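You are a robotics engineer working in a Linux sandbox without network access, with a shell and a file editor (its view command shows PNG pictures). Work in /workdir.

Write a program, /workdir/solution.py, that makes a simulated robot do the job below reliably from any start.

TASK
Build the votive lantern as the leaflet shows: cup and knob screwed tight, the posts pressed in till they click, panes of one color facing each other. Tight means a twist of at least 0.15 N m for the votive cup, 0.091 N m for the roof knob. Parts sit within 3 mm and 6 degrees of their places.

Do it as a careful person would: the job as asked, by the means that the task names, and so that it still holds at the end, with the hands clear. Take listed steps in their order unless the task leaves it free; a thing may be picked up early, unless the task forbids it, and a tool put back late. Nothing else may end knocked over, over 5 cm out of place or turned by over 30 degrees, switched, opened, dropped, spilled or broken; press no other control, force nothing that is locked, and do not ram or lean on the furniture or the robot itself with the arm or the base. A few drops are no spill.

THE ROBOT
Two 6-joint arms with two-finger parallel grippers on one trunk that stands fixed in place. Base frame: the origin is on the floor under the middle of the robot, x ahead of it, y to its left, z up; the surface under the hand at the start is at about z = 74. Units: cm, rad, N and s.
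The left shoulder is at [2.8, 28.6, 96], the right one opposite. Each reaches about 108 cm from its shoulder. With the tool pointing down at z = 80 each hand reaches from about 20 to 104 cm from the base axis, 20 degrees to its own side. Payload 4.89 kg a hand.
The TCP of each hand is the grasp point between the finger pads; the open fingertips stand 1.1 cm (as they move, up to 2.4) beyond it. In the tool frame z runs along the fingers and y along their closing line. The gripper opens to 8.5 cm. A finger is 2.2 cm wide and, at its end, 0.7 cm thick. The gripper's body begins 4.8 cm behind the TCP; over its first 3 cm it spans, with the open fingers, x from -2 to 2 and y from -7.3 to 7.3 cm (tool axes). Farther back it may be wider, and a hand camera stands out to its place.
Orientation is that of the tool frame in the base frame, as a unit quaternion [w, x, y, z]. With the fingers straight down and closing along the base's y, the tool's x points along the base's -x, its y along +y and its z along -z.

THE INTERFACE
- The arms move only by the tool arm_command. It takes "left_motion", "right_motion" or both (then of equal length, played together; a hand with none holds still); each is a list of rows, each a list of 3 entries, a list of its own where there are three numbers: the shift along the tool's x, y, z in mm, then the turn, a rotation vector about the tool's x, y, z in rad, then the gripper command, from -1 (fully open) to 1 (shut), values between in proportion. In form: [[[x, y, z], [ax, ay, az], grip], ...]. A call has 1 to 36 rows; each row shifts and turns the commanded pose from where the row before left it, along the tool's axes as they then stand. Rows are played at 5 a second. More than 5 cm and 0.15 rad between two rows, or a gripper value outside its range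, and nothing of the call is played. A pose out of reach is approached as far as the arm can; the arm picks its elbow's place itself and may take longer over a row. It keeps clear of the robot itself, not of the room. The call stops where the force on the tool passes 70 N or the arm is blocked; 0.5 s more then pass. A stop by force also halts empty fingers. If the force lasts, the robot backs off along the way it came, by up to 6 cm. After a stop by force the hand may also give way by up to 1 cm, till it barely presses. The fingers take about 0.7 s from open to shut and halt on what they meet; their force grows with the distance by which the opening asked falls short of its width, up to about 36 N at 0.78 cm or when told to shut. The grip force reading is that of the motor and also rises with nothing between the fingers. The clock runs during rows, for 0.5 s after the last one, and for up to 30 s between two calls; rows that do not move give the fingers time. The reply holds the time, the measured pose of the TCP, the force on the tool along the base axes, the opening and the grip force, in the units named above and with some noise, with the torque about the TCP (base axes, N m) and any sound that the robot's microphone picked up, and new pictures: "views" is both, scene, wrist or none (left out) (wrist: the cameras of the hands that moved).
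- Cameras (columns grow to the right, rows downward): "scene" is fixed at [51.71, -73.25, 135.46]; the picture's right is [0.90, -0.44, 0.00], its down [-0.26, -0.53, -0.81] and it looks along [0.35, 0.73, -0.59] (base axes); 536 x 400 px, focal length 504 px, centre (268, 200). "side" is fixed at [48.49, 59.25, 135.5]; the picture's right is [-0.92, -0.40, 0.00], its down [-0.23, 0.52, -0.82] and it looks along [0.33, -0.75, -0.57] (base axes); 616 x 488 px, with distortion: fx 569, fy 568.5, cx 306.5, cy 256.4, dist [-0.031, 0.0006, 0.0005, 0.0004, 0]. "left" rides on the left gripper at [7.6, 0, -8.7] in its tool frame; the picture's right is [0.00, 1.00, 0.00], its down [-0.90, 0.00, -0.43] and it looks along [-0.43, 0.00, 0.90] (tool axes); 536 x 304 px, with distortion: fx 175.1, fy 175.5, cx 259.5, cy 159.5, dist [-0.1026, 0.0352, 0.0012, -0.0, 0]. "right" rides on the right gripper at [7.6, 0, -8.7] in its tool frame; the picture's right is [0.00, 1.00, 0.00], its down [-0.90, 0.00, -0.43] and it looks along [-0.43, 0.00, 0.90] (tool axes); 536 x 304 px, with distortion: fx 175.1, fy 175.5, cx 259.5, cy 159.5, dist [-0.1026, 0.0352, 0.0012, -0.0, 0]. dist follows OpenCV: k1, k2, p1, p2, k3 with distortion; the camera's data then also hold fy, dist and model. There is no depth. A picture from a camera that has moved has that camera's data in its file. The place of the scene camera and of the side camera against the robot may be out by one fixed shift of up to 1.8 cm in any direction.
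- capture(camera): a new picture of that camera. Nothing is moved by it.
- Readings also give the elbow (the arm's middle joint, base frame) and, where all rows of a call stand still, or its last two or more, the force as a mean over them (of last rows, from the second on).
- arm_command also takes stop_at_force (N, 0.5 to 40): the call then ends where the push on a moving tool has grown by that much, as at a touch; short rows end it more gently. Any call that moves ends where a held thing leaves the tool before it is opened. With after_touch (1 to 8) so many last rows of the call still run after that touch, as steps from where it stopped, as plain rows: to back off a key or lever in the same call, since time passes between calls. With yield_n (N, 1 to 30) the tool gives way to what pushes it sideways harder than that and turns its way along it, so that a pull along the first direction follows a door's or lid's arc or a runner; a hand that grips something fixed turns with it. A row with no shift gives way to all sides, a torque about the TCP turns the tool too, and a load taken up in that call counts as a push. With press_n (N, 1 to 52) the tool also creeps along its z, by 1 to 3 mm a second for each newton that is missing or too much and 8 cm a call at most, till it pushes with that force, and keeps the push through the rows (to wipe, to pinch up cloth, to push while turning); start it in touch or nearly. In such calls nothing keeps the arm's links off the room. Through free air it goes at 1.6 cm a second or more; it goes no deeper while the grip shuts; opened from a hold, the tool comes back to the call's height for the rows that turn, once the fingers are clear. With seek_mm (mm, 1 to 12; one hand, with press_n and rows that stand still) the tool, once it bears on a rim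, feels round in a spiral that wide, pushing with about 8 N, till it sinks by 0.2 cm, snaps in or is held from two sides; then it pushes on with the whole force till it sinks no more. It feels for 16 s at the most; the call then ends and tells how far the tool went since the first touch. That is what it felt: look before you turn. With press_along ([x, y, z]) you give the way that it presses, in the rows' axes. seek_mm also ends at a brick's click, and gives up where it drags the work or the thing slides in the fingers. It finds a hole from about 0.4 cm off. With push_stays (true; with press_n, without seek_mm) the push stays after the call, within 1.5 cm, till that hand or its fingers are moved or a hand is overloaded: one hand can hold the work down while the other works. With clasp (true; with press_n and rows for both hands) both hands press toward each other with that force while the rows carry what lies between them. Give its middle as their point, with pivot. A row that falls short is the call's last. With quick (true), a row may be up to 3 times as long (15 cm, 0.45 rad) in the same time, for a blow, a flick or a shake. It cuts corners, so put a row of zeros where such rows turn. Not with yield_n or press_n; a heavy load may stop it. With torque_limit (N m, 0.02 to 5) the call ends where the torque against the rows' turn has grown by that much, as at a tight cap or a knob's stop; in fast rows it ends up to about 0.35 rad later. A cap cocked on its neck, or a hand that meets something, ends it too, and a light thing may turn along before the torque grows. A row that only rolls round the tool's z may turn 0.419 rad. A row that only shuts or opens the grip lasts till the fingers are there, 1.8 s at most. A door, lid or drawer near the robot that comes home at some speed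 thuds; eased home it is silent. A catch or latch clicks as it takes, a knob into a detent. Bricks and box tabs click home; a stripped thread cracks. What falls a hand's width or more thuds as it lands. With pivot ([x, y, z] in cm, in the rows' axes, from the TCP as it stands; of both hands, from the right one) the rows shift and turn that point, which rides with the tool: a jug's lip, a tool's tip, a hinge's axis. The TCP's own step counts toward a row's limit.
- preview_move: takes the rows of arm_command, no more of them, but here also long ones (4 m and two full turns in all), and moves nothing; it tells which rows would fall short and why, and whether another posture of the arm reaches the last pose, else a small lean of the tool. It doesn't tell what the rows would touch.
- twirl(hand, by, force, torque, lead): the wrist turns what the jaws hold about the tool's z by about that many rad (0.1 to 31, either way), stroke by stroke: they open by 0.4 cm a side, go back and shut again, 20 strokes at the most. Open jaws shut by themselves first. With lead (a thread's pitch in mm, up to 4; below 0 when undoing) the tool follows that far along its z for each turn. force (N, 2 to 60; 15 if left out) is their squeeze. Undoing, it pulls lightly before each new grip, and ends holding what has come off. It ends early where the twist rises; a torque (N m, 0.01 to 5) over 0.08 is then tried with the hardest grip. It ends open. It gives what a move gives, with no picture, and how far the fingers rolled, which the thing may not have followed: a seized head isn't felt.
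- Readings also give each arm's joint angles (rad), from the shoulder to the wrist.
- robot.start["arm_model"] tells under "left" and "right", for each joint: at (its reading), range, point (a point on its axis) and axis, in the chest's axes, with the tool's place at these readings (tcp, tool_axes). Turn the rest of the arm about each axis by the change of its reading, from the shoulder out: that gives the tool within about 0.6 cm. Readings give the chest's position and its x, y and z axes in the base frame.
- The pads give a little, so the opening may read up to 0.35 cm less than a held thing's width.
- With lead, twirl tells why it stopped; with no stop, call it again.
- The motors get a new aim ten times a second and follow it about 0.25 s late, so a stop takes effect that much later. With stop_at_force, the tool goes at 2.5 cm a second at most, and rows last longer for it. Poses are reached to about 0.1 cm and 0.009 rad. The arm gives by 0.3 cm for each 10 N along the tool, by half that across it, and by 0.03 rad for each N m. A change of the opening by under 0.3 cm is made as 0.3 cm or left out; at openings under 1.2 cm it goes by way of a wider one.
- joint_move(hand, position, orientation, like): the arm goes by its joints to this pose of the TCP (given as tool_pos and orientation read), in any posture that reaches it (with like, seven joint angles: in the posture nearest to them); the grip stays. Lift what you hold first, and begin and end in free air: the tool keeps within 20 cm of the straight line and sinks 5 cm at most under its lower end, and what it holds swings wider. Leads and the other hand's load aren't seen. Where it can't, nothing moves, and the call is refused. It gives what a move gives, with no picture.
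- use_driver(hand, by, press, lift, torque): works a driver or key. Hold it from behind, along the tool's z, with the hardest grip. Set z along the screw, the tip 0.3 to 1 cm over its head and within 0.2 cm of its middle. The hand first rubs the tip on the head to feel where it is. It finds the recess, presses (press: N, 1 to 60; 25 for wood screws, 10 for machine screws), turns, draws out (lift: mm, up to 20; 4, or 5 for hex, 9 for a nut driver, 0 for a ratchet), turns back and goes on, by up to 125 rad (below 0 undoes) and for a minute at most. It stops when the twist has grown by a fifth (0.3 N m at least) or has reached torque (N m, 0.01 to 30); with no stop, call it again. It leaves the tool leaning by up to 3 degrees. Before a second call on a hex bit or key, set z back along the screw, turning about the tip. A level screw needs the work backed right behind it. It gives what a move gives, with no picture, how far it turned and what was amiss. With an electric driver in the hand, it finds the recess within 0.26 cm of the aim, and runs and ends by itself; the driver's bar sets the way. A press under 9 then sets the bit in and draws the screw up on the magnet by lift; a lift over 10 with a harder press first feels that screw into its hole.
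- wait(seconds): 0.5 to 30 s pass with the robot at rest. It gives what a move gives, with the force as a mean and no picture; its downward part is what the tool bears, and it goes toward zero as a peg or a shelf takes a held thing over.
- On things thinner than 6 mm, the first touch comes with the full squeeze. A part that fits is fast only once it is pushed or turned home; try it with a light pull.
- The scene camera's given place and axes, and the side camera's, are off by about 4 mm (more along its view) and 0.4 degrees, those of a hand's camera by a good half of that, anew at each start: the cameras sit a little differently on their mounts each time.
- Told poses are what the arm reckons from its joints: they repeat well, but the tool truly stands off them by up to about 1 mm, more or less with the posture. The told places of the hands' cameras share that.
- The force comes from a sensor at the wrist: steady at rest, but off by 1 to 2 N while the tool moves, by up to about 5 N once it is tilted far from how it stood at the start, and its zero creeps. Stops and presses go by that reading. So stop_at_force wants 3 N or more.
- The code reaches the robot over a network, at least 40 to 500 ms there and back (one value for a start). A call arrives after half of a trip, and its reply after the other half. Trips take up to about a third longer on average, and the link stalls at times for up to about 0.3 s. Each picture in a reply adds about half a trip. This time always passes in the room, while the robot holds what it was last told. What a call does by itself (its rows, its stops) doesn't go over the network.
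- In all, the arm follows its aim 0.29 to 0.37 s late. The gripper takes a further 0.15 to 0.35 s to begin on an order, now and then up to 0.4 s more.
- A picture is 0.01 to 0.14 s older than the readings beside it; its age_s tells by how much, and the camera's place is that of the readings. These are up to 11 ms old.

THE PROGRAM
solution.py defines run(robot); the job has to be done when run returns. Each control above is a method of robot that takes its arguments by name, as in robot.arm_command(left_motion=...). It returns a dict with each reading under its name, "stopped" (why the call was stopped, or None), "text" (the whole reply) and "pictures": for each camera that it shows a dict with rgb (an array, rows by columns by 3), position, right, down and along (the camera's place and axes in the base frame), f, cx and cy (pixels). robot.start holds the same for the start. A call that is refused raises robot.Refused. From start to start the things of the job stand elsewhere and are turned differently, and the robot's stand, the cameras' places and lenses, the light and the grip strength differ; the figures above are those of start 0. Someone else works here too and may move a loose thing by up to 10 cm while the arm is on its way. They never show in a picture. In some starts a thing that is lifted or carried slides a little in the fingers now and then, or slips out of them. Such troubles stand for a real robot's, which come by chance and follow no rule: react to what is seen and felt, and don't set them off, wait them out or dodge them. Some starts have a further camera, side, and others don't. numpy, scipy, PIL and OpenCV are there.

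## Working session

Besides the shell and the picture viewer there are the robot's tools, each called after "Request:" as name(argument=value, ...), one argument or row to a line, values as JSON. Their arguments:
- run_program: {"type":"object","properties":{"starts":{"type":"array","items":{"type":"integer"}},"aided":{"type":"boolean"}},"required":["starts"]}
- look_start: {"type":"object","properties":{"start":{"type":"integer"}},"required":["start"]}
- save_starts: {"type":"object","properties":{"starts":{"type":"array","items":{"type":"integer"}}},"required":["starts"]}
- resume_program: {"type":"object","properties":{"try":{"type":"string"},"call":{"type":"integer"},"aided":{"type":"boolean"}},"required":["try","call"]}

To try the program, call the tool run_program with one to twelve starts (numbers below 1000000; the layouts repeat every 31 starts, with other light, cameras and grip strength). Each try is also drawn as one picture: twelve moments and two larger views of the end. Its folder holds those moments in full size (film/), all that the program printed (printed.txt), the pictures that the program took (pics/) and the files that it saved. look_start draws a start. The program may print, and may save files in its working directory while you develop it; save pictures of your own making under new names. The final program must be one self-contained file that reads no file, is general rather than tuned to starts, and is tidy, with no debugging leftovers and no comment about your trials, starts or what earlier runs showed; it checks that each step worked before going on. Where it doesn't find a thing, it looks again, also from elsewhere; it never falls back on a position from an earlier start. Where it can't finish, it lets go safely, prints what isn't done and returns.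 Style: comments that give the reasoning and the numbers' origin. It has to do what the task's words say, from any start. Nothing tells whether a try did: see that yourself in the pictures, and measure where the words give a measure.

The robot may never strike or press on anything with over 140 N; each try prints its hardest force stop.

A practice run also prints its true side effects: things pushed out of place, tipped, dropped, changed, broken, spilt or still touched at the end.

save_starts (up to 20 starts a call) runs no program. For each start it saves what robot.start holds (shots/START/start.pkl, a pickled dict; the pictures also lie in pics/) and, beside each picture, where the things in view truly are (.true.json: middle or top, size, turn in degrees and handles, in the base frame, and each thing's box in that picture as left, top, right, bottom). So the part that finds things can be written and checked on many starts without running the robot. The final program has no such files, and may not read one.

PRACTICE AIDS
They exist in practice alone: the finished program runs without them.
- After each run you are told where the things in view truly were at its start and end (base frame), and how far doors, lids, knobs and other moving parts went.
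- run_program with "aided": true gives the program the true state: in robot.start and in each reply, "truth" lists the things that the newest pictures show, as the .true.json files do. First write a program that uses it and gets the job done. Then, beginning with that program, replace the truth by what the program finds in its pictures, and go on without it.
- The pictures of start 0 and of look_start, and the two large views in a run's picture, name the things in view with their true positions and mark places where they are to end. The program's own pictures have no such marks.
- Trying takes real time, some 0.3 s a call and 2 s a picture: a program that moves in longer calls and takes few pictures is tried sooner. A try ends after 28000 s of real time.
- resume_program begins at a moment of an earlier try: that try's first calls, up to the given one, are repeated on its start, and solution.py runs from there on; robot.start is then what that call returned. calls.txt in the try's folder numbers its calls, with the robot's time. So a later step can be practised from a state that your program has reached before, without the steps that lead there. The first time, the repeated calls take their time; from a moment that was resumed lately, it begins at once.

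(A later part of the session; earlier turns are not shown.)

```bash
cd /workdir && ls && wc -l dev/src/*.py && cat dev/build.sh && cat dev/resume.sh && ls runs | tail -20
```

```text
__pycache__
dev
pics
runs
shots
solution.py
start0
tmp
   34 dev/src/00_head.py
   57 dev/src/10_geom.py
  204 dev/src/20_shapes.py
  361 dev/src/30_vision.py
  169 dev/src/40_arm.py
   94 dev/src/50_plan.py
  314 dev/src/60_scene.py
  402 dev/src/70_handle.py
  170 dev/src/80_job.py
 1805 total
#!/bin/sh
# build.sh [final | "dict(cup=0.5)"]
cd /workdir; cat dev/src/*.py > solution.py
if [ "$1" != final ]; then [ -n "$1" ] && echo "DROPS=$1" >> solution.py; cat dev/rec.py >> solution.py; fi
python3 -m py_compile solution.py && wc -l solution.py
#!/bin/sh
# resume.sh run step "DROPS"  -> builds solution.py for resume_program, prints the call number
cd /workdir; sh dev/build.sh "$3" >/dev/null
python3 -c "
import base64,pickle
b=open('runs/$1/state$2.pkl','rb').read(); open('solution.py','a').write('\nSTATE=%r\n'%base64.b64encode(b).decode()); print('call',pickle.loads(b)['n'])"
019_start24
020_start25
020_start27
020_start28
020_start29
020_start30
020_start31
020_start34
020_start37
021_start25
021_start27
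021_start28
022_start29
022_start30
023_start35
023_start36
023_start38
023_start39
023_start40
023_start42
```

```bash
cd /workdir && cat dev/src/00_head.py dev/src/10_geom.py dev/src/20_shapes.py
```

```text
"""Builds the votive lantern of the leaflet with a two-armed robot.

The parts are found in the hand cameras' pictures by their colour and placed
exactly by fitting their outlines. Each is picked with whichever hand and lean
reaches both it and its seat, measured again in the fingers over the seat, and
lowered by touch. Every step is checked before the next one begins.

Units are cm, rad and N. A pose is a 4 x 4 matrix in the robot's base frame.
"""
import collections
import functools
import itertools
import math

import cv2
import numpy as np
from numpy.linalg import inv as inverse
from scipy.ndimage import map_coordinates
from scipy.spatial import ConvexHull
from scipy.spatial.distance import cdist
from scipy.spatial.transform import Rotation

TABLE = 74.0                      # height of the work top, as the task gives it
SIDE = {"left": 1, "right": -1}   # sign of y on each hand's own side
UP = np.array([0.0, 0.0, 1.0])
QUARTER = math.pi / 2
ANY_WAY = np.array([[math.cos(k * math.pi / 12), math.sin(k * math.pi / 12), 0] for k in range(24)])
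ALONG_X, ALONG_Y, SQUARELY = ANY_WAY[::12], ANY_WAY[6::12], ANY_WAY[::6]   # level directions


class Trouble(Exception):
    """A step did not go as it should; the text says what was seen or felt."""


# ---------------------------------------------------------------- geometry

def turn(vector):
    """The matrix of a rotation vector."""
    return Rotation.from_rotvec(vector).as_matrix()


def rotvec(matrix):
    """The rotation vector of a matrix, or of a pose's rotation."""
    return Rotation.from_matrix(matrix[:3, :3]).as_rotvec()


def pose(place=(0, 0, 0), axes=None, yaw=0.0):
    """A pose at a place, with the given axes or else turned about z by yaw."""
    out = np.eye(4)
    out[:3, :3] = turn(UP * yaw) if axes is None else axes
    out[:3, 3] = place
    return out


def shifted(at, by):
    """A pose shifted along the base axes."""
    return pose(at[:3, 3] + by, at[:3, :3])


def carry(at, points):
    """Points given in a pose's own frame, in the frame outside it."""
    return np.asarray(points, float) @ at[:3, :3].T + at[:3, 3]


def unit(vectors):
    return vectors / (np.linalg.norm(vectors, axis=-1, keepdims=True) + 1e-12)


def wrap(angle, period=2 * math.pi):
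    return (angle + period / 2) % period - period / 2


def yaw_of(at):
    return math.atan2(at[1, 0] - at[0, 1], at[0, 0] + at[1, 1])


def lean_of(at):
    """The angle between a pose's z and the vertical."""
    return math.acos(np.clip(at[2, 2], -1, 1))


def apart(one, other):
    """The distance between the places of two poses."""
    return float(np.linalg.norm(one[:3, 3] - other[:3, 3]))


def tool_axes(yaw, lean=0.0):
    """Fingers down, the camera toward -x at yaw 0; a lean tips them toward +x."""
    return turn(UP * yaw) @ turn([0, math.pi - lean, 0])


# ------------------------------------------------------------------ shapes

class Solid:
    """A convex body of one colour: its planes, and points along its edges."""

    def __init__(self, colour, corners):
        self.colour = colour
        self.corners = np.asarray(corners, float)
        hull = ConvexHull(self.corners)
        self.planes = np.unique(hull.equations.round(5), axis=0)
        self.hull = hull

    def edges(self):
        """Rows, 3 mm apart, of point, direction, the two faces' normals and their creases."""
        hull = self.hull
        for one, neighbours in enumerate(hull.neighbors):
            for corner, other in enumerate(neighbours):
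                first, second = hull.equations[[one, other], :3]
                if other > one and first @ second < 0.9999:
                    a, b = self.corners[np.delete(hull.simplices[one], corner)]
                    count = max(1, round(np.linalg.norm(b - a) / 0.3))
                    for share in (np.arange(count) + 0.5) / count:
                        point = a + share * (b - a)
                        yield (point, unit(b - a), first, second,
                               self.crease(point, first, second), self.crease(point, second, first))

    def crease(self, point, face, other):
        """The sharp edge across a face from a point on its border, or else that point."""
        way = unit(face * (face @ other) - other)
        slope = self.planes[:, :3] @ way
        far = np.where(slope > 1e-3, -(self.planes @ [*point, 1]) / np.maximum(slope, 1e-3), np.inf)
        return point + way * far.min() * (self.planes[far.argmin(), :3] @ face < 0.7)


class Shape:
    """A body made of convex solids, with its origin in the middle of its foot."""

    def __init__(self, *solids):
        self.solids = solids
        self.colour = solids[0].colour
        self.corners = np.vstack([solid.corners for solid in solids])
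        self.low, self.high = self.corners.min(0), self.corners.max(0)
        self.middle = (self.low + self.high) / 2
        self.radius = np.linalg.norm(self.corners - self.middle, axis=1).max()
        self.planes = np.vstack([solid.planes for solid in solids])
        self.firsts = np.cumsum([0] + [len(solid.planes) for solid in solids[:-1]])

    def distance(self, points):
        """How far points are outside (below 0: inside); never overestimated."""
        over = points @ self.planes[:, :3].T + self.planes[:, 3]
        return np.maximum.reduceat(over, self.firsts, axis=1).min(axis=1)

    def cast(self, origin, rays):
        """For each ray, how far it goes to the body, and which solid it meets."""
        room = -(self.planes[:, :3] @ origin + self.planes[:, 3])
        slope = rays @ self.planes[:, :3].T
        along = room / np.where(np.abs(slope) < 1e-9, 1e-9, slope)
        enter = np.maximum.reduceat(np.where(slope < 0, along, 0), self.firsts, axis=1)
        leave = np.minimum.reduceat(np.where(slope < 0, np.inf, along), self.firsts, axis=1)
        enter[(enter >= leave) | (enter <= 0)] = np.inf   # a camera sees out of its own case
        return enter.min(axis=1), enter.argmin(axis=1)

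    def edges(self):
        """Edge points as Solid.edges gives them, and the solid that owns each."""
        rows = [list(solid.edges()) for solid in self.solids]
        owner = np.repeat(np.arange(len(rows)), [len(part) for part in rows])
        return np.array(sum(rows, [])), owner

    def skin(self):
        """Points at most about 6 mm apart all over the surface."""
        step = max(0.6, self.radius / 25)
        axes = [np.linspace(a, b, math.ceil((b - a) / step) + 1)
                for a, b in zip(self.low, self.high)]
        grid = np.stack(np.meshgrid(*axes), -1).reshape(-1, 3)
        depth = self.distance(grid)
        return np.vstack([grid[(depth < 0.01) & (depth > -step)], self.corners])


def block(colour, *rings, at=(0, 0)):
    """A solid through rectangles, each (z, half width) or (z, half x, half y)."""
    return Solid(colour, [(at[0] + i * ring[1], at[1] + j * ring[-1], ring[0])
                          for ring in rings for i in (-1, 1) for j in (-1, 1)])


def lathed(colour, *rings, sides=24):
    """A round solid through circles, each (z, radius)."""
    angles = np.arange(sides) * 2 * math.pi / sides
    return Solid(colour, [(radius * math.cos(a), radius * math.sin(a), z)
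                          for z, radius in rings for a in angles])


def cuboid(colour, xs, ys, zs):
    return Solid(colour, list(itertools.product(xs, ys, zs)))


# The sizes below were measured on the parts, in close pictures and by touch.
PITCH = 4.3   # posts, sockets and panes stand this far from the lantern's axis
CORNERS = [(PITCH, PITCH), (-PITCH, PITCH), (-PITCH, -PITCH), (PITCH, -PITCH)]
POST_ROW = (-7.5, -2.5, 2.5, 7.5)   # places along the post holder
PANE_ROW = (-6.6, -2.2, 2.2, 6.6)   # places along the pane rack
SLOT_FLOOR = 0.6                    # height at which both hold their parts
SHOULDER = 10.9                     # a post's length without its pin

BASE = Shape(block("stone", (0, 5.9), (3.0, 5.9)),
             lathed("brass", (3.0, 0.3), (4.0, 0.3), sides=8),
             *[block("hole", (3.0, 0.82), (3.01, 0.82), at=at) for at in CORNERS])
CUP = Shape(lathed("brass", (1.45, 2.26), (3.4, 2.26)), lathed("brass", (0, 1.0), (1.45, 1.0)))
CANDLE = Shape(lathed("wax", (0, 1.8), (4.05, 1.9)))
POST = Shape(block("black", (0, 0.6), (0.3, 0.77), (10.6, 0.77), (SHOULDER, 0.6)),
             lathed("steel", (SHOULDER, 0.3), (11.4, 0.3), (11.9, 0.08), sides=8))
ORANGE_PANE = Shape(block("orange", (0, 3.85, 0.15), (9.5, 3.85, 0.15)))
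GREEN_PANE = Shape(block("green", (0, 3.85, 0.15), (9.5, 3.85, 0.15)))
FRAME = Shape(*[cuboid("walnut", (-5.6, 5.6), (3.5 * s, 5.6 * s), (0, 1.2)) for s in (-1, 1)],
              *[cuboid("walnut", (3.5 * s, 5.6 * s), (-5.6, 5.6), (0, 1.2)) for s in (-1, 1)],
              *[block("hole", (1.2, 0.35), (1.21, 0.35), at=at) for at in CORNERS])
ROOF = Shape(block("slate", (0.65, 5.4), (0.95, 5.4), (3.3, 2.0)),
             block("slate", (0, 3.4), (0.65, 3.4)),
             lathed("slate", (3.3, 1.7), (4.7, 1.7)),
             lathed("brass", (4.7, 0.3), (5.7, 0.3), sides=8))
KNOB = Shape(lathed("brass", (0, 1.28), (1.35, 1.28), (1.7, 1.0), (1.95, 0.6), (2.05, 0.2), sides=16))
POST_HOLDER = Shape(block("beech", (0, 10.0, 2.8), (2.4, 10.0, 2.8)))
PANE_RACK = Shape(block("beech", (0, 5.0, 8.5), (2.2, 5.0, 8.5)))
# The leaflet leans back from its origin; from above, its foot shows as a pale strip.
LEAFLET = Shape(Solid("paper", [(x, y + back, z) for x in (-21, 21) for back in (0, 0.4)
                                for y, z in ((0, 0), (11.7, 26.5))]))
LEAFLET_FOOT = Shape(cuboid("paper", (-21, 21), (0.2, 1.2), (0, 0.4)))


def fingertip(opening):
    """How far the fingertips stand beyond the TCP: the links swing on an arc."""
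    return 2.4 - 1.3 * (min(opening, 8.5) / 8.5) ** 2.6


@functools.lru_cache(maxsize=None)
def hand_shape(opening):
    """The gripper in its tool frame, from the task's figures and from pictures."""
    half, tip = opening / 2, fingertip(opening)
    elbow = 6.4 + 0.9 * opening / 8.5

    def link(side, width, *outline):
        return Solid("hand", [(x, side * y, z) for x in (-width, width) for y, z in outline])

    solids = [cuboid("hand", (-2, 2), (-3.8, 3.8), (-9, -5.4)),
              lathed("hand", (-15, 4.0), (-8, 4.0), sides=8),
              cuboid("hand", (3, 10), (-2.2, 2.2), (-12.5, -7.0)),     # camera
              cuboid("hand", (-5.5, -3), (-1.5, 1.5), (-12.5, -7.5))]  # plug
    for side in (-1, 1):
        solids += [
            link(side, 1.1, (half, tip), (half + 0.7, tip), (half + 1.4, tip - 0.7),
                 (half + 1.4, tip - 5.5), (half, tip - 5.5)),
            link(side, 1.5, (half + 0.6, tip - 3.8), (half + 2.9, tip - 3.8),
                 (elbow, -7.0), (elbow, -9.3), (half + 0.6, tip - 6.0)),
            link(side, 2.0, (half, tip - 4.0), (half + 1.4, tip - 4.0), (2.4, -8), (0.4, -8))]
    return Shape(*solids)


class Thing:
    """A shape, where it is believed to be, and the things that it carries."""

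    def __init__(self, name, shape, at=None):
        self.name, self.shape = name, shape
        self.at = pose() if at is None else at
        self.carrier, self.riders = None, []

    def middle(self):
        return carry(self.at, self.shape.middle)

    def group(self):
        """The thing and all that rides on it."""
        return [self] + [thing for rider in self.riders for thing in rider.group()]

    def move(self, at):
        """Believe the thing to be at this pose, with its riders as they rode."""
        change = at @ inverse(self.at)
        for thing in self.group():
            thing.at = change @ thing.at

    def ride_on(self, carrier):
        if self.carrier:
            self.carrier.riders.remove(self)
        self.carrier = carrier
        if carrier:
            carrier.riders.append(self)


def cast(things, origin, rays):
    """For each ray, how far it goes to the first of the things, and the colour there."""
    reach = np.full(len(rays), np.inf)
    colour = np.full(len(rays), "table", dtype="U8")
    for thing in things:
        toward = thing.middle() - origin
        near = np.flatnonzero(
            toward @ toward - np.maximum(rays @ toward, 0) ** 2 < thing.shape.radius ** 2)
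        if len(near):
            far, solid = thing.shape.cast(carry(inverse(thing.at), origin),
                                          rays[near] @ thing.at[:3, :3])
            first = far < reach[near]
            reach[near[first]] = far[first]
            colour[near[first]] = np.array([s.colour for s in thing.shape.solids])[solid[first]]
    return reach, colour
```

```bash
cd /workdir && cat dev/src/70_handle.py
```

```text
# ------------------------------------------------------ picking and placing

# A way to pinch a part: the point between the pads and the closing lines (both in the
# part's frame), how far under that point the fingertips reach, the width between the
# pads, the opening asked, how far short of its seat the part must be let go, and a cost.
Hold = collections.namedtuple("Hold", "centre closings sink width asked short cost", defaults=(0, 0, 0))
# The first hold is the usual one; the others serve where a part is far off or has fallen.
# A pane that is held by its edges is let go early, since the fingers would meet the posts.
PANE_HOLDS = [Hold((x, 0, 8.5), ALONG_Y, 1.5, 0.3, cost=2 * abs(x)) for x in (0, -2, 2)] + [
    Hold((0, 0, z), ALONG_X, sink, 7.6, asked=7.3, short=11.8 - z, cost=14 - z - sink)
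    for z in (8, 6.5, 5, 3, 1) for sink in (0.8, 0.3)]
HOLDS = {
    CUP: [Hold((0, 0, 2.4), ANY_WAY, 1.4, 4.5), Hold((0, 0, 2.4), ANY_WAY, 0.2, 4.5, cost=4)],
    CANDLE: [Hold((0, 0, 3.3), ANY_WAY, 1.1, 3.8, asked=3.45)],   # wax gets half the squeeze
    POST: [Hold((0, 0, 8.5), SQUARELY, 1.4, 1.6)]
    + [Hold((0, 0, z), SQUARELY, 0.6, 1.6, cost=3 + abs(z - 8)) for z in (10, 8, 5.5, 3, 1)],
    ORANGE_PANE: PANE_HOLDS,
    GREEN_PANE: PANE_HOLDS,
    FRAME: [Hold(4.55 * way + 0.6 * UP, [way, -way], 0.4, 2.1) for way in SQUARELY],
    ROOF: [Hold((0, 0, 4.2), ANY_WAY, 0.75, 3.4)],
    KNOB: [Hold((0, 0, 1.4), ANY_WAY, 1.15, 2.55)]
    + [Hold(0.5 * way + UP, [across, -across], 0.3, 2.55, cost=4)
       for way, across in zip(ANY_WAY, np.roll(ANY_WAY, 6, axis=0))]
    + [Hold(0.5 * way + UP, [UP, -UP], 0.3, 2.05, cost=4) for way in SQUARELY]}
LEANS = (0, 0.15, -0.15, 0.3, -0.3, 0.45, -0.45, 0.6, -0.6, 0.75, -0.75, 0.9, -0.9)


class Grasp(collections.namedtuple("Grasp", "arm hold in_hand hover seat")):
    """A plan for a move; hover is the height at which the fingers are clear of the part."""

    @property
    def short(self):
        """How far over its seat the part is let go; it has to be well inside by then."""
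        return self.hold.short if self.hold.short < self.seat.entry - 2.5 else 0


class Seat:
    """A place for a part: a pose on a carrier, or on the table if that is None.

    entry is the height over it of the face on which the part lands if it misses, and
    rest the height at which it lies before it is screwed or pressed home. rim tells
    that a part that is off the middle catches with its outer edge.
    """

    def __init__(self, shape, carrier, local, entry=1.0, rest=0.0, rim=False):
        self.shape, self.carrier, self.local = shape, carrier, local
        self.entry, self.rest, self.rim = entry, rest, rim
        self.over = entry + SLACK.get(shape, 0) + 1.5   # here even a part that slid hangs free
        self.tolerance = min(0.5, 0.6 * (entry - rest))

    @property
    def at(self):
        return self.carrier.at @ self.local if self.carrier else self.local

    def poses(self):
        """All the poses in which a part is at home there."""
        ways = WAYS[self.shape] or len(ANY_WAY)
        return [self.at @ pose(yaw=2 * math.pi * k / ways) for k in range(ways)]

    def nearest(self, part):
        """The pose at home that is most like the part's present one."""
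        yaw, ways = yaw_of(inverse(self.at) @ part.at), WAYS[self.shape]
        return self.at @ pose(yaw=yaw - wrap(yaw, 2 * math.pi / ways) if ways else yaw)

    def resting(self, part):
        """The part's pose when it has just been set down here."""
        return shifted(self.nearest(part), UP * self.rest)

    def holds(self, part):
        """Whether a part is believed to lie here, at any height between resting and home."""
        error = inverse(self.nearest(part)) @ part.at
        error[2, 3] -= np.clip(error[2, 3], 0, self.rest)
        return np.linalg.norm(error[:3, 3]) < 0.45 and np.linalg.norm(rotvec(error)) < 0.12

    def take(self, part):
        part.at = self.resting(part)
        part.ride_on(self.carrier)


class Handler(Workplace):
    """Moves one part at a time to its seat, and makes good what goes wrong on the way."""

    def __init__(self, robot):
        super().__init__(robot)
        self.failed = []   # grasps that went wrong with the present part; others are tried first

    # ---- choosing a grasp

    def choose_grasp(self, part, seat):
        """The hand and hold that reach both a part and a seat most easily, or None."""
        heights = carry(part.at, part.shape.corners)[:, 2]
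        options = []
        for arm, hold, lean in itertools.product(self.arms, HOLDS[part.shape], LEANS):
            point = carry(part.at, hold.centre)
            point[2] = max(point[2] - hold.sink, heights.min() + min(0.2, np.ptp(heights) / 8))
            hover = heights.max() - point[2] + 2.5
            for closing in hold.closings @ part.at[:3, :3].T:
                if abs(closing[2]) > 0.45:
                    continue
                tool = pinch(point, closing, lean, hold.width)
                lift = max(hover, 3.5 + SLACK.get(part.shape, 0))
                cost = strain(arm.side, [tool, shifted(tool, UP * lift)])
                if cost < math.inf:
                    cost += hold.cost + 0.3 * (arm is not self.busy) + 10 * abs(closing[2])
                    cost += 0.02 * max(-arm.side * point[1], 0)   # reaching across the other arm
                    in_hand = inverse(tool) @ part.at
                    cost += 2 * sum(old.arm is arm and np.allclose(old.in_hand, in_hand, atol=0.1)
                                    for old in self.failed)
                    options.append((cost, Grasp(arm, hold, in_hand, hover, seat), tool))
        spaces = {arm: self.space(arm, part) for arm in self.arms}
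        own = Space(1, [part], self.parking(self.arms[1]))
        best, least = None, math.inf
        for cost, grasp, tool in sorted(options, key=lambda option: option[0]):
            if cost > least - 0.3:
                break
            cost += self.pick_cost(spaces[grasp.arm], own, tool, grasp)
            if cost < least:
                cost += self.choose_home(spaces[grasp.arm], grasp, grasp.in_hand, tool)[0]
            if cost < least:
                best, least = grasp, cost
        return best

    @staticmethod
    def pick_cost(space, own, tool, grasp):
        """The cost of a tool pose at a part, by the room on the way down to it."""
        opening = min(grasp.hold.width + 2.0, WIDE_OPEN)
        way = [shifted(tool, UP * height) for height in np.linspace(0, grasp.hover, 4)]
        gap = min([space.clearance(at, opening, floor=0.6) for at in way]
                  + [space.clearance(tool, max(grasp.hold.width - 1, 0), floor=1.5)]   # nothing else is pinched
                  + [space.clearance(shifted(way[-1], UP * k), WIDE_OPEN) - 0.5 for k in (0, 4, 8)])
        if gap < -0.1 or min(own.gap(hand_shape(opening), at) for at in way) < 0.1:
            return math.inf
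        return 2 * max(1.2 - gap, 0) + 15 * (gap < 0.25)   # brushing past is the last resort

    @staticmethod
    def choose_home(space, grasp, in_hand, start):
        """The cheapest of a seat's poses for a part held in this way, as (cost, pose)."""
        options = []
        for home in grasp.seat.poses():
            goal = home @ inverse(in_hand)
            cost = strain(space.side, [shifted(goal, UP * k) for k in (grasp.short, grasp.seat.over)])
            options.append((cost + 0.1 * np.linalg.norm(rotvec(inverse(start) @ goal)), goal, home))
        best, opening = (math.inf, None), min(grasp.hold.width + 1.2, WIDE_OPEN)
        for cost, goal, home in sorted(options, key=lambda option: option[0]):
            if cost >= best[0]:
                break
            # The fingers need room to open there.
            gap = min(space.clearance(shifted(goal, UP * ((grasp.short or grasp.seat.rest) + k)),
                                      opening, floor=0.3) for k in (0, 1.5, 3))
            cost += math.inf if gap < 0.08 else 2 * max(0.8 - gap, 0)
            if cost < best[0]:
                best = (cost, home)
        return best

    def spare_seat(self, part):
        """A free place near the robot, where a part that lies awkwardly is easy to take again."""
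        points = self.space(self.arms[0], part).points[:, :2]
        spots = np.array(list(itertools.product(range(56, 72, 3), range(-39, 40, 3))), float)
        merit = (np.minimum(cdist(spots, points).min(axis=1), 14)
                 - 0.05 * np.linalg.norm(spots - part.middle()[:2], axis=1))
        stands = part.shape in WIDE_PARTS or (part.shape not in SLACK and lean_of(part.at) < 0.5)
        stance = tipped(part.shape, 0 if stands else QUARTER, math.pi, np.r_[spots[merit.argmax()], 0])
        # The fingertips may well reach the top before the part does.
        return Seat(part.shape, None, stance, entry=2.0, rest=1.0)

    # ---- picking

    def approach(self, part, seat):
        """Brings a hand over a part and makes sure of its place; gives the grasp."""
        confirmed = False   # glare can hide a part that other pictures have just shown there
        for _ in range(6):
            grasp = self.choose_grasp(part, seat) or self.choose_grasp(part, self.spare_seat(part))
            if grasp is None:
                self.find_again(part, [part.at])
                raise Trouble(f"no hand could take the {part.name} as it seemed to lie")
            planned, whole = part.at, part.carrier or part
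            grasp.arm.fingers(WIDE_OPEN)
            view = self.view_from(grasp.arm, shifted(planned @ inverse(grasp.in_hand), UP * grasp.hover))
            if not (self.refit(whole, view) or confirmed):
                self.find_again(whole)
            elif not (self.refit(part, view, play=0.15) or confirmed):
                self.find_again(part, [part.at])
            elif apart(planned, part.at) < 1.0:
                return grasp
            confirmed = apart(planned, part.at) < 0.5
        raise Trouble(f"the {part.name} could not be made out from close by")

    def pick(self, part, grasp):
        """Takes a part in the fingers and lifts it clear."""
        arm, hold = grasp.arm, grasp.hold
        tool = part.at @ inverse(grasp.in_hand)
        arm.fingers(min(hold.width + 2.0, WIDE_OPEN))
        arm.go(shifted(tool, UP * grasp.hover))
        flat = carry(part.at, part.shape.corners)[:, 2].max() < TABLE + 0.6
        touched = arm.feel(shifted(tool, -UP * 0.8 * flat), force=5)
        if touched and apart(arm.tool, tool) > 0.6:
            raise Trouble(f"the fingers met something over the {part.name}")
        if touched:
            # The tips grow longer as they shut, and are to end just at the top.
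            arm.go(shifted(arm.aim, UP * 0.5 * (fingertip(hold.width) - fingertip(arm.opening))))
        arm.fingers(hold.asked)
        if not hold.asked + 0.12 < arm.read("opening") or abs(arm.opening - hold.width) > 0.45:
            raise Trouble(f"the fingers closed to {arm.opening} cm on the {part.name}")
        arm.held, arm.in_hand = part, grasp.in_hand
        part.ride_on(None)
        arm.rise(3.5 + SLACK.get(part.shape, 0))

    # ---- placing

    def measure_held(self, arm, view, loose):
        """Corrects the pose of the held part, which can slide down between the pads.

        The camera sees a long part nearly end on, so its slide is left to touch, and a
        small shift of the others is put down to the picture's errors. With loose, a
        slide to the side and a swing are allowed for as well, and any shift counts.
        """
        part, before = arm.held, arm.held.at
        if part.shape in SLACK and not loose:
            return
        closing = arm.tool[:3, 1]
        level = unit(np.cross(closing, UP))
        play = (0.3 if loose else 0.05, 0.04, 0.15 if part.shape in SLACK else 1.0,
                0.004, 0.03 if loose else 0.004,
                0.05 if part.shape is ROOF else 0.004)   # its round boss can turn between the pads
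        share, tried = fit_closely(part, view, self.known, play, 1.5,
                                   axes=np.array([level, closing, np.cross(level, closing)]).T)
        if share > 0.3 and tried >= 10 and (loose or apart(before, part.at) > 0.35):
            arm.in_hand = inverse(arm.tool) @ part.at
        part.at = arm.tool @ arm.in_hand

    def line_up(self, grasp, loose):
        """Brings the held part over its seat by sight; gives the tool's pose at the seat."""
        arm, part, seat = grasp.arm, grasp.arm.held, grasp.seat
        stand = self.base if seat.carrier is self.roof else seat.carrier
        wide = part.shape in WIDE_PARTS
        for attempt in range(6):
            _, home = self.choose_home(self.space(arm), grasp, arm.in_hand, arm.aim)
            if home is None:
                raise Trouble(f"the {part.name} can't be brought to its place as it is held")
            hover = shifted(home @ inverse(arm.in_hand), UP * seat.over)
            if stand and wide and attempt == 0:
                self.sight_past(arm, hover)
                continue
            view = self.view_from(arm, hover)
            self.measure_held(arm, view, loose or wide)
            if stand and not wide and not self.refit(stand, view):
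                self.find_again(stand)
                continue
            if seat.carrier is self.roof:
                self.refit(self.roof, view, play=0.15)
            goal = seat.nearest(part) @ inverse(arm.in_hand)
            error = inverse(arm.tool) @ shifted(goal, UP * seat.over)
            if np.linalg.norm(error[:3, 3]) < 0.3 and np.linalg.norm(rotvec(error)) < 0.025:
                return goal
        raise Trouble(f"the {part.name} could not be lined up with its place")

    def sight_past(self, arm, hover):
        """A wide part hides the lantern under it, so that is looked at from beside."""
        for aside in ([-9, 0, 0], [0, 13, 0], [0, -13, 0]):
            at = shifted(hover, (hover[:3, :3] @ aside) * [1, 1, 0] + UP * 2)
            if (strain(arm.side, [at]) < math.inf
                    and self.space(arm).clearance(at, arm.opening, self.loads(arm)) > 1):
                view = self.view_from(arm, at)
                self.measure_held(arm, view, True)
                if self.refit(self.base, view) > 40:
                    return
        self.find_again(self.base)

    def lower(self, grasp, goal):
        """Lowers the held part by touch; gives how high over its seat it came to rest.

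        Where it catches, it gives way to the push from the side, and moves off
        the rim that it bears on, which the torque at the wrist locates.
        """
        arm, part, seat, short = grasp.arm, grasp.arm.held, grasp.seat, grasp.short
        arm.go(shifted(goal, UP * seat.over))
        zero = arm.wrench()
        for _ in range(7):
            arm.feel(shifted(goal, UP * (short or -0.8)), force=7)
            height = arm.tool[2, 3] - goal[2, 3] - (short or seat.rest)
            if height < seat.tolerance:
                break
            arm.play([shifted(arm.aim, -UP * 0.3)])
            force, torque = arm.wrench() - zero
            torque = 100 * torque - np.cross((part.at - arm.tool)[:3, 3], force)
            contact = np.cross(UP, torque) / max(force[2], 4)
            aside = np.clip(0.03 * force, -0.12, 0.12) * [1, 1, 0]
            if seat.rim and np.linalg.norm(contact) > 0.8:
                aside -= 0.06 * unit(contact)
            goal = shifted(goal, aside)
            arm.go(shifted(goal, UP * (arm.tool[2, 3] - goal[2, 3] + 0.3)))
            if np.linalg.norm(aside) < 0.03 and force[2] > 3:
                break
        return height

    def gauge(self, grasp, height):
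        """A long part stopped high: tells whether it has merely slid, and is in its seat.

        Else it stands on the face round the seat. That gives its length under the
        fingers, and a picture then gives the place of its foot.
        """
        arm, part, seat = grasp.arm, grasp.arm.held, grasp.seat
        slide = height + (grasp.short or seat.rest) - seat.entry
        if slide < -0.5:
            return height < SLACK[part.shape] or seat.entry < 2
        arm.in_hand = inverse(arm.tool) @ shifted(part.at, -UP * slide)
        self.measure_held(arm, arm.look(self.known), True)
        return seat.entry < 2 and np.linalg.norm((part.at - seat.at)[:2, 3]) < 0.15

    def push(self, arm, force):
        """Presses down in small steps till a click or a force, then eases off."""
        clicks, start = arm.clicks, arm.aim
        for _ in range(12):
            # The arm gives about 5 mm for 10 N, so a step adds some 6 N.
            arm.play([shifted(arm.aim, -UP * 0.3)] * 2)
            if arm.clicks > clicks or arm.read("contact_force")[2] > force:
                break
        arm.play(line(arm.aim, shifted(start, UP * (arm.tool[2, 3] - start[2, 3] + 0.1)), 0.5))

    def place(self, grasp):
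        """Brings the held part into the grasp's seat and lets go."""
        arm, part, seat = grasp.arm, grasp.arm.held, grasp.seat
        asides = ((0, 0), (0, 0), (0.15, 0), (-0.15, 0), (0, 0.12), (0, -0.12))
        for attempt, aside in enumerate(asides):
            goal = self.line_up(grasp, loose=attempt > 0)
            goal = shifted(goal, (goal[:3, :3] @ [*aside, 0]) * [1, 1, 0])
            clicks = arm.clicks
            height = self.lower(grasp, goal)
            if part.shape is POST and seat.carrier is self.base:
                self.push(arm, 20)
            if (height < seat.tolerance or arm.clicks > clicks
                    or part.shape in SLACK and self.gauge(grasp, height)):
                break
            print(f"The {part.name} stopped {height:.1f} cm over its seat; trying again.")
            arm.rise(goal[2, 3] + seat.over - arm.aim[2, 3])
        else:
            raise Trouble(f"the {part.name} does not go into its place")
        arm.held = None
        arm.fingers(min(grasp.hold.width + 1.2, WIDE_OPEN))
        seat.take(part)
        arm.rise(grasp.hover + 1)

    # ---- the whole move

    def persist(self, tries, failure, attempt, *arguments):
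        """Repeats an attempt till it tells of success; after a mishap the hand draws back."""
        for _ in range(tries):
            try:
                if attempt(*arguments):
                    return
            except Trouble as trouble:
                print(f"Trouble: {trouble}.")
                self.busy.fingers(min(self.busy.opening + 1.2, WIDE_OPEN))
                self.busy.rise(min(5, 112 - self.busy.aim[2, 3]))
        raise Trouble(failure)

    def install(self, part, seat):
        self.failed = []
        self.persist(8, f"the {part.name} could not be put in its place", self.transfer, part, seat)

    def transfer(self, part, seat):
        """Moves a part toward its seat and sees where it ends; tells whether it is there."""
        grasp = self.approach(part, seat)
        arm = grasp.arm
        origin = Seat(part.shape, part.carrier, entry=1.7 if part.carrier else 1.0,
                      local=inverse(part.carrier.at) @ part.at if part.carrier else part.at)
        try:
            self.pick(part, grasp)
            self.place(grasp)
            arm.fingers(WIDE_OPEN)
            lost = grasp.seat is not seat or self.seen(part, arm.look(self.known)) is False
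        except Trouble as trouble:
            print(f"Trouble: {trouble}.")
            self.failed.append(grasp)
            self.let_go(grasp._replace(seat=origin), part)
            lost = True
        if lost:
            self.find_again(part, [origin.resting(part), seat.resting(part)])
        for place in (origin, seat):
            if place.carrier and place.holds(part):
                place.take(part)
        return seat.holds(part)

    def let_go(self, grasp, part):
        """Frees the hand after a mishap; a part that it still holds goes to the grasp's seat."""
        arm = grasp.arm
        try:
            if arm.held:
                arm.rise(2)
                self.place(grasp)
                return
        except Trouble:
            if arm.held:
                arm.held = None
                arm.feel(shifted(arm.aim, -UP * 25))
        arm.fingers(min(grasp.hold.width + 1.2, WIDE_OPEN))
        arm.rise(grasp.hover + 1)
        if not part.carrier:
            # Till it is seen, it is taken to have come straight down.
            part.at = shifted(part.at, UP * (TABLE - carry(part.at, part.shape.corners)[:, 2].min()))
```

```bash
cd /workdir && cat dev/src/80_job.py
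```

```text
# ----------------------------------------------------------------- the job

class Job(Handler):
    """The leaflet's steps. Heights of seats are over the foot of what carries them."""

    def reach_lantern(self, point, width, closings, leans):
        """The arm and pose that pinch a point on the lantern most easily."""
        options = []
        for arm, closing, lean in itertools.product(self.arms, closings, leans):
            tool = pinch(point, closing, lean, width)
            cost = strain(arm.side, [tool, shifted(tool, UP * 5)]) + 0.3 * (arm is not self.busy)
            options.append((cost, arm, tool))
        spaces = {arm: self.space(arm) for arm in self.arms}
        for cost, arm, tool in sorted(options, key=lambda option: option[0]):
            if cost < math.inf and spaces[arm].clearance(shifted(tool, UP * 3), round(width + 1.2, 1)) > 0.2:
                return arm, tool
        raise Trouble("no hand reaches the lantern from above")

    def over_lantern(self, part, point, width, closings, leans):
        """Brings a hand over a point of a seated part by sight; gives it and the pose there."""
        for _ in range(4):
            arm, tool = self.reach_lantern(carry(part.at, point), width,
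                                           closings @ part.at[:3, :3].T, leans)
            before = part.at
            arm.fingers(WIDE_OPEN)
            view = self.view_from(arm, shifted(tool, UP * 5))
            if not self.refit(self.base, view):
                self.find_again(self.base)
            elif apart(before, part.at) < 1:
                if part.carrier is self.roof:
                    self.refit(self.roof, view, play=0.15)
                return arm, shifted(tool, carry(part.at, point) - carry(before, point))
        raise Trouble("the lantern could not be made out from close by")

    def press_post(self, post):
        """Presses a post on its shoulders; tells whether it clicked."""
        arm, tool = self.over_lantern(post, UP * SHOULDER, 0.9, SQUARELY, LEANS)
        clicks = arm.clicks
        arm.fingers(0.9)   # either side of the pin
        arm.go(shifted(tool, UP * 3))
        if arm.feel(shifted(tool, -UP * 0.6)):
            self.push(arm, 52)
        arm.fingers(2.0)   # the push can fold the tips in against the pin
        arm.rise(4)
        return arm.clicks > clicks

    def screw(self, part, seat, turns, torque):
        """Turns a part that lies on its thread; tells whether it came tight after about its turns.

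        One that binds early is cocked, and is turned back. One that runs on has missed the
        thread. Neither is lifted while it is on its seat, since the thread may have caught.
        """
        hold = HOLDS[part.shape][0]
        arm, tool = self.over_lantern(part, hold.centre - UP * hold.sink, hold.width, ANY_WAY, [0])
        arm.fingers(hold.width + 1.6)
        arm.go(shifted(tool, UP * 3))
        arm.feel(tool)
        start, turned, tight = arm.aim, 0, False

        def unwind():
            """Turns the open hand back, at the height that the thread has brought the part to."""
            sunk = np.clip(0.1 * turned, 0, seat.rest)
            arm.follow(self.space(arm).join([arm.aim, shifted(start, -UP * sunk)]))

        for _ in range(8):
            turned += arm.twirl(15)
            unwind()
            if arm.met_twist and turned < turns / 2:
                break
            tight = arm.met_twist and self.tighten(arm, part, torque)
            if tight or turned > turns + 3:
                break
        if not tight:
            print(f"The {part.name} is not tight after {turned:.1f} turns.")
            if arm.met_twist and turned < turns / 2:
                arm.twirl(-2 * math.pi * (turned + 0.5))
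        arm.fingers(WIDE_OPEN)
        arm.rise(5)
        if tight:
            part.at = seat.nearest(part)
        else:
            self.find_again(part, [seat.resting(part), seat.nearest(part)])
            if not seat.holds(part):
                self.install(part, seat)
            seat.take(part)
        return tight

    @staticmethod
    def tighten(arm, part, torque):
        """Turns on in small steps; tells whether the wrist read a third more than the torque."""
        zero, opening = arm.wrench(), arm.opening
        arm.fingers(0)
        # A push of some 8 N keeps the loose base from turning along.
        arm.play([shifted(arm.aim, -UP * 0.4)])
        for _ in range(30):
            twist = (arm.wrench() - zero)[1, 2]
            if twist > 1.33 * torque:
                print(f"The {part.name} is tight: {twist:.2f} N m.")
                break
            arm.play([arm.aim @ pose(yaw=0.05)])
        arm.play([shifted(arm.aim, UP * 0.4)])
        arm.fingers(opening)
        return twist > 1.33 * torque

    def fasten(self, part, seat, turns, torque):
        self.install(part, seat)
        self.persist(4, f"the {part.name} did not come tight", self.screw, part, seat, turns, torque)

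    # ---- the steps

    def fit_cup(self):
        self.fasten(self.cup, Seat(CUP, self.base, pose(UP * 3.0), rest=0.3), turns=2.8, torque=0.15)

    def fit_candle(self):
        self.install(self.candle, Seat(CANDLE, self.base, pose(UP * 4.6), entry=1.8, rim=True))

    def fit_posts(self):
        """The far sockets come first, so that no post stands in the way of the next."""
        seats = [Seat(POST, self.base, pose([x, y, 1.8]), entry=1.2, rest=0.13) for x, y in CORNERS]
        for post, seat in zip(sorted(self.posts, key=lambda post: post.at[0, 3]),
                              sorted(seats, key=lambda seat: -seat.at[0, 3])):
            clicks = sum(arm.clicks for arm in self.arms)
            self.install(post, seat)
            if sum(arm.clicks for arm in self.arms) == clicks:
                # The grip slips at about 24 N, which is too little for a stiff socket.
                self.persist(3, "a post did not click", self.press_post, post)
            post.at = seat.nearest(post)

    def fit_panes(self, shape, sides):
        panes = [pane for pane in self.panes if pane.shape is shape]
        for pane, side in zip(sorted(panes, key=lambda pane: pane.at[0, 3]), sides):
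            place = pose(yaw=side * QUARTER) @ pose([0, PITCH, 3.0])
            self.install(pane, Seat(shape, self.base, place, entry=9.7, rim=True))

    def fit_frame(self):
        self.install(self.frame, Seat(FRAME, self.base, pose(UP * 12.7)))

    def fit_roof(self):
        self.install(self.roof, Seat(ROOF, self.base, pose(UP * 13.2), entry=0.7, rim=True))

    def fit_knob(self):
        self.fasten(self.knob, Seat(KNOB, self.roof, pose(UP * 4.8), rest=0.5), turns=5.8, torque=0.091)

    def steps(self):
        return [("finding the parts", self.survey),
                ("the cup", self.fit_cup),
                ("the candle", self.fit_candle),
                ("the posts", self.fit_posts),
                ("the orange panes", lambda: self.fit_panes(ORANGE_PANE, (0, 2))),
                ("the green panes", lambda: self.fit_panes(GREEN_PANE, (1, 3))),
                ("the frame", self.fit_frame),
                ("the roof", self.fit_roof),
                ("the knob", self.fit_knob)]


def run(robot):
    job = Job(robot)
    left = job.steps()
    try:
        while left:
            left[0][1]()
            left.pop(0)
        print("The lantern is built.")
    except (Trouble, robot.Refused) as trouble:
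        print(f"Stopped: {trouble}. Not done: {', '.join(name for name, _ in left)}.")
    try:
        if job.busy:
            job.park(job.busy)
    except (Trouble, robot.Refused) as trouble:
        print(f"A hand is not parked: {trouble}.")
```

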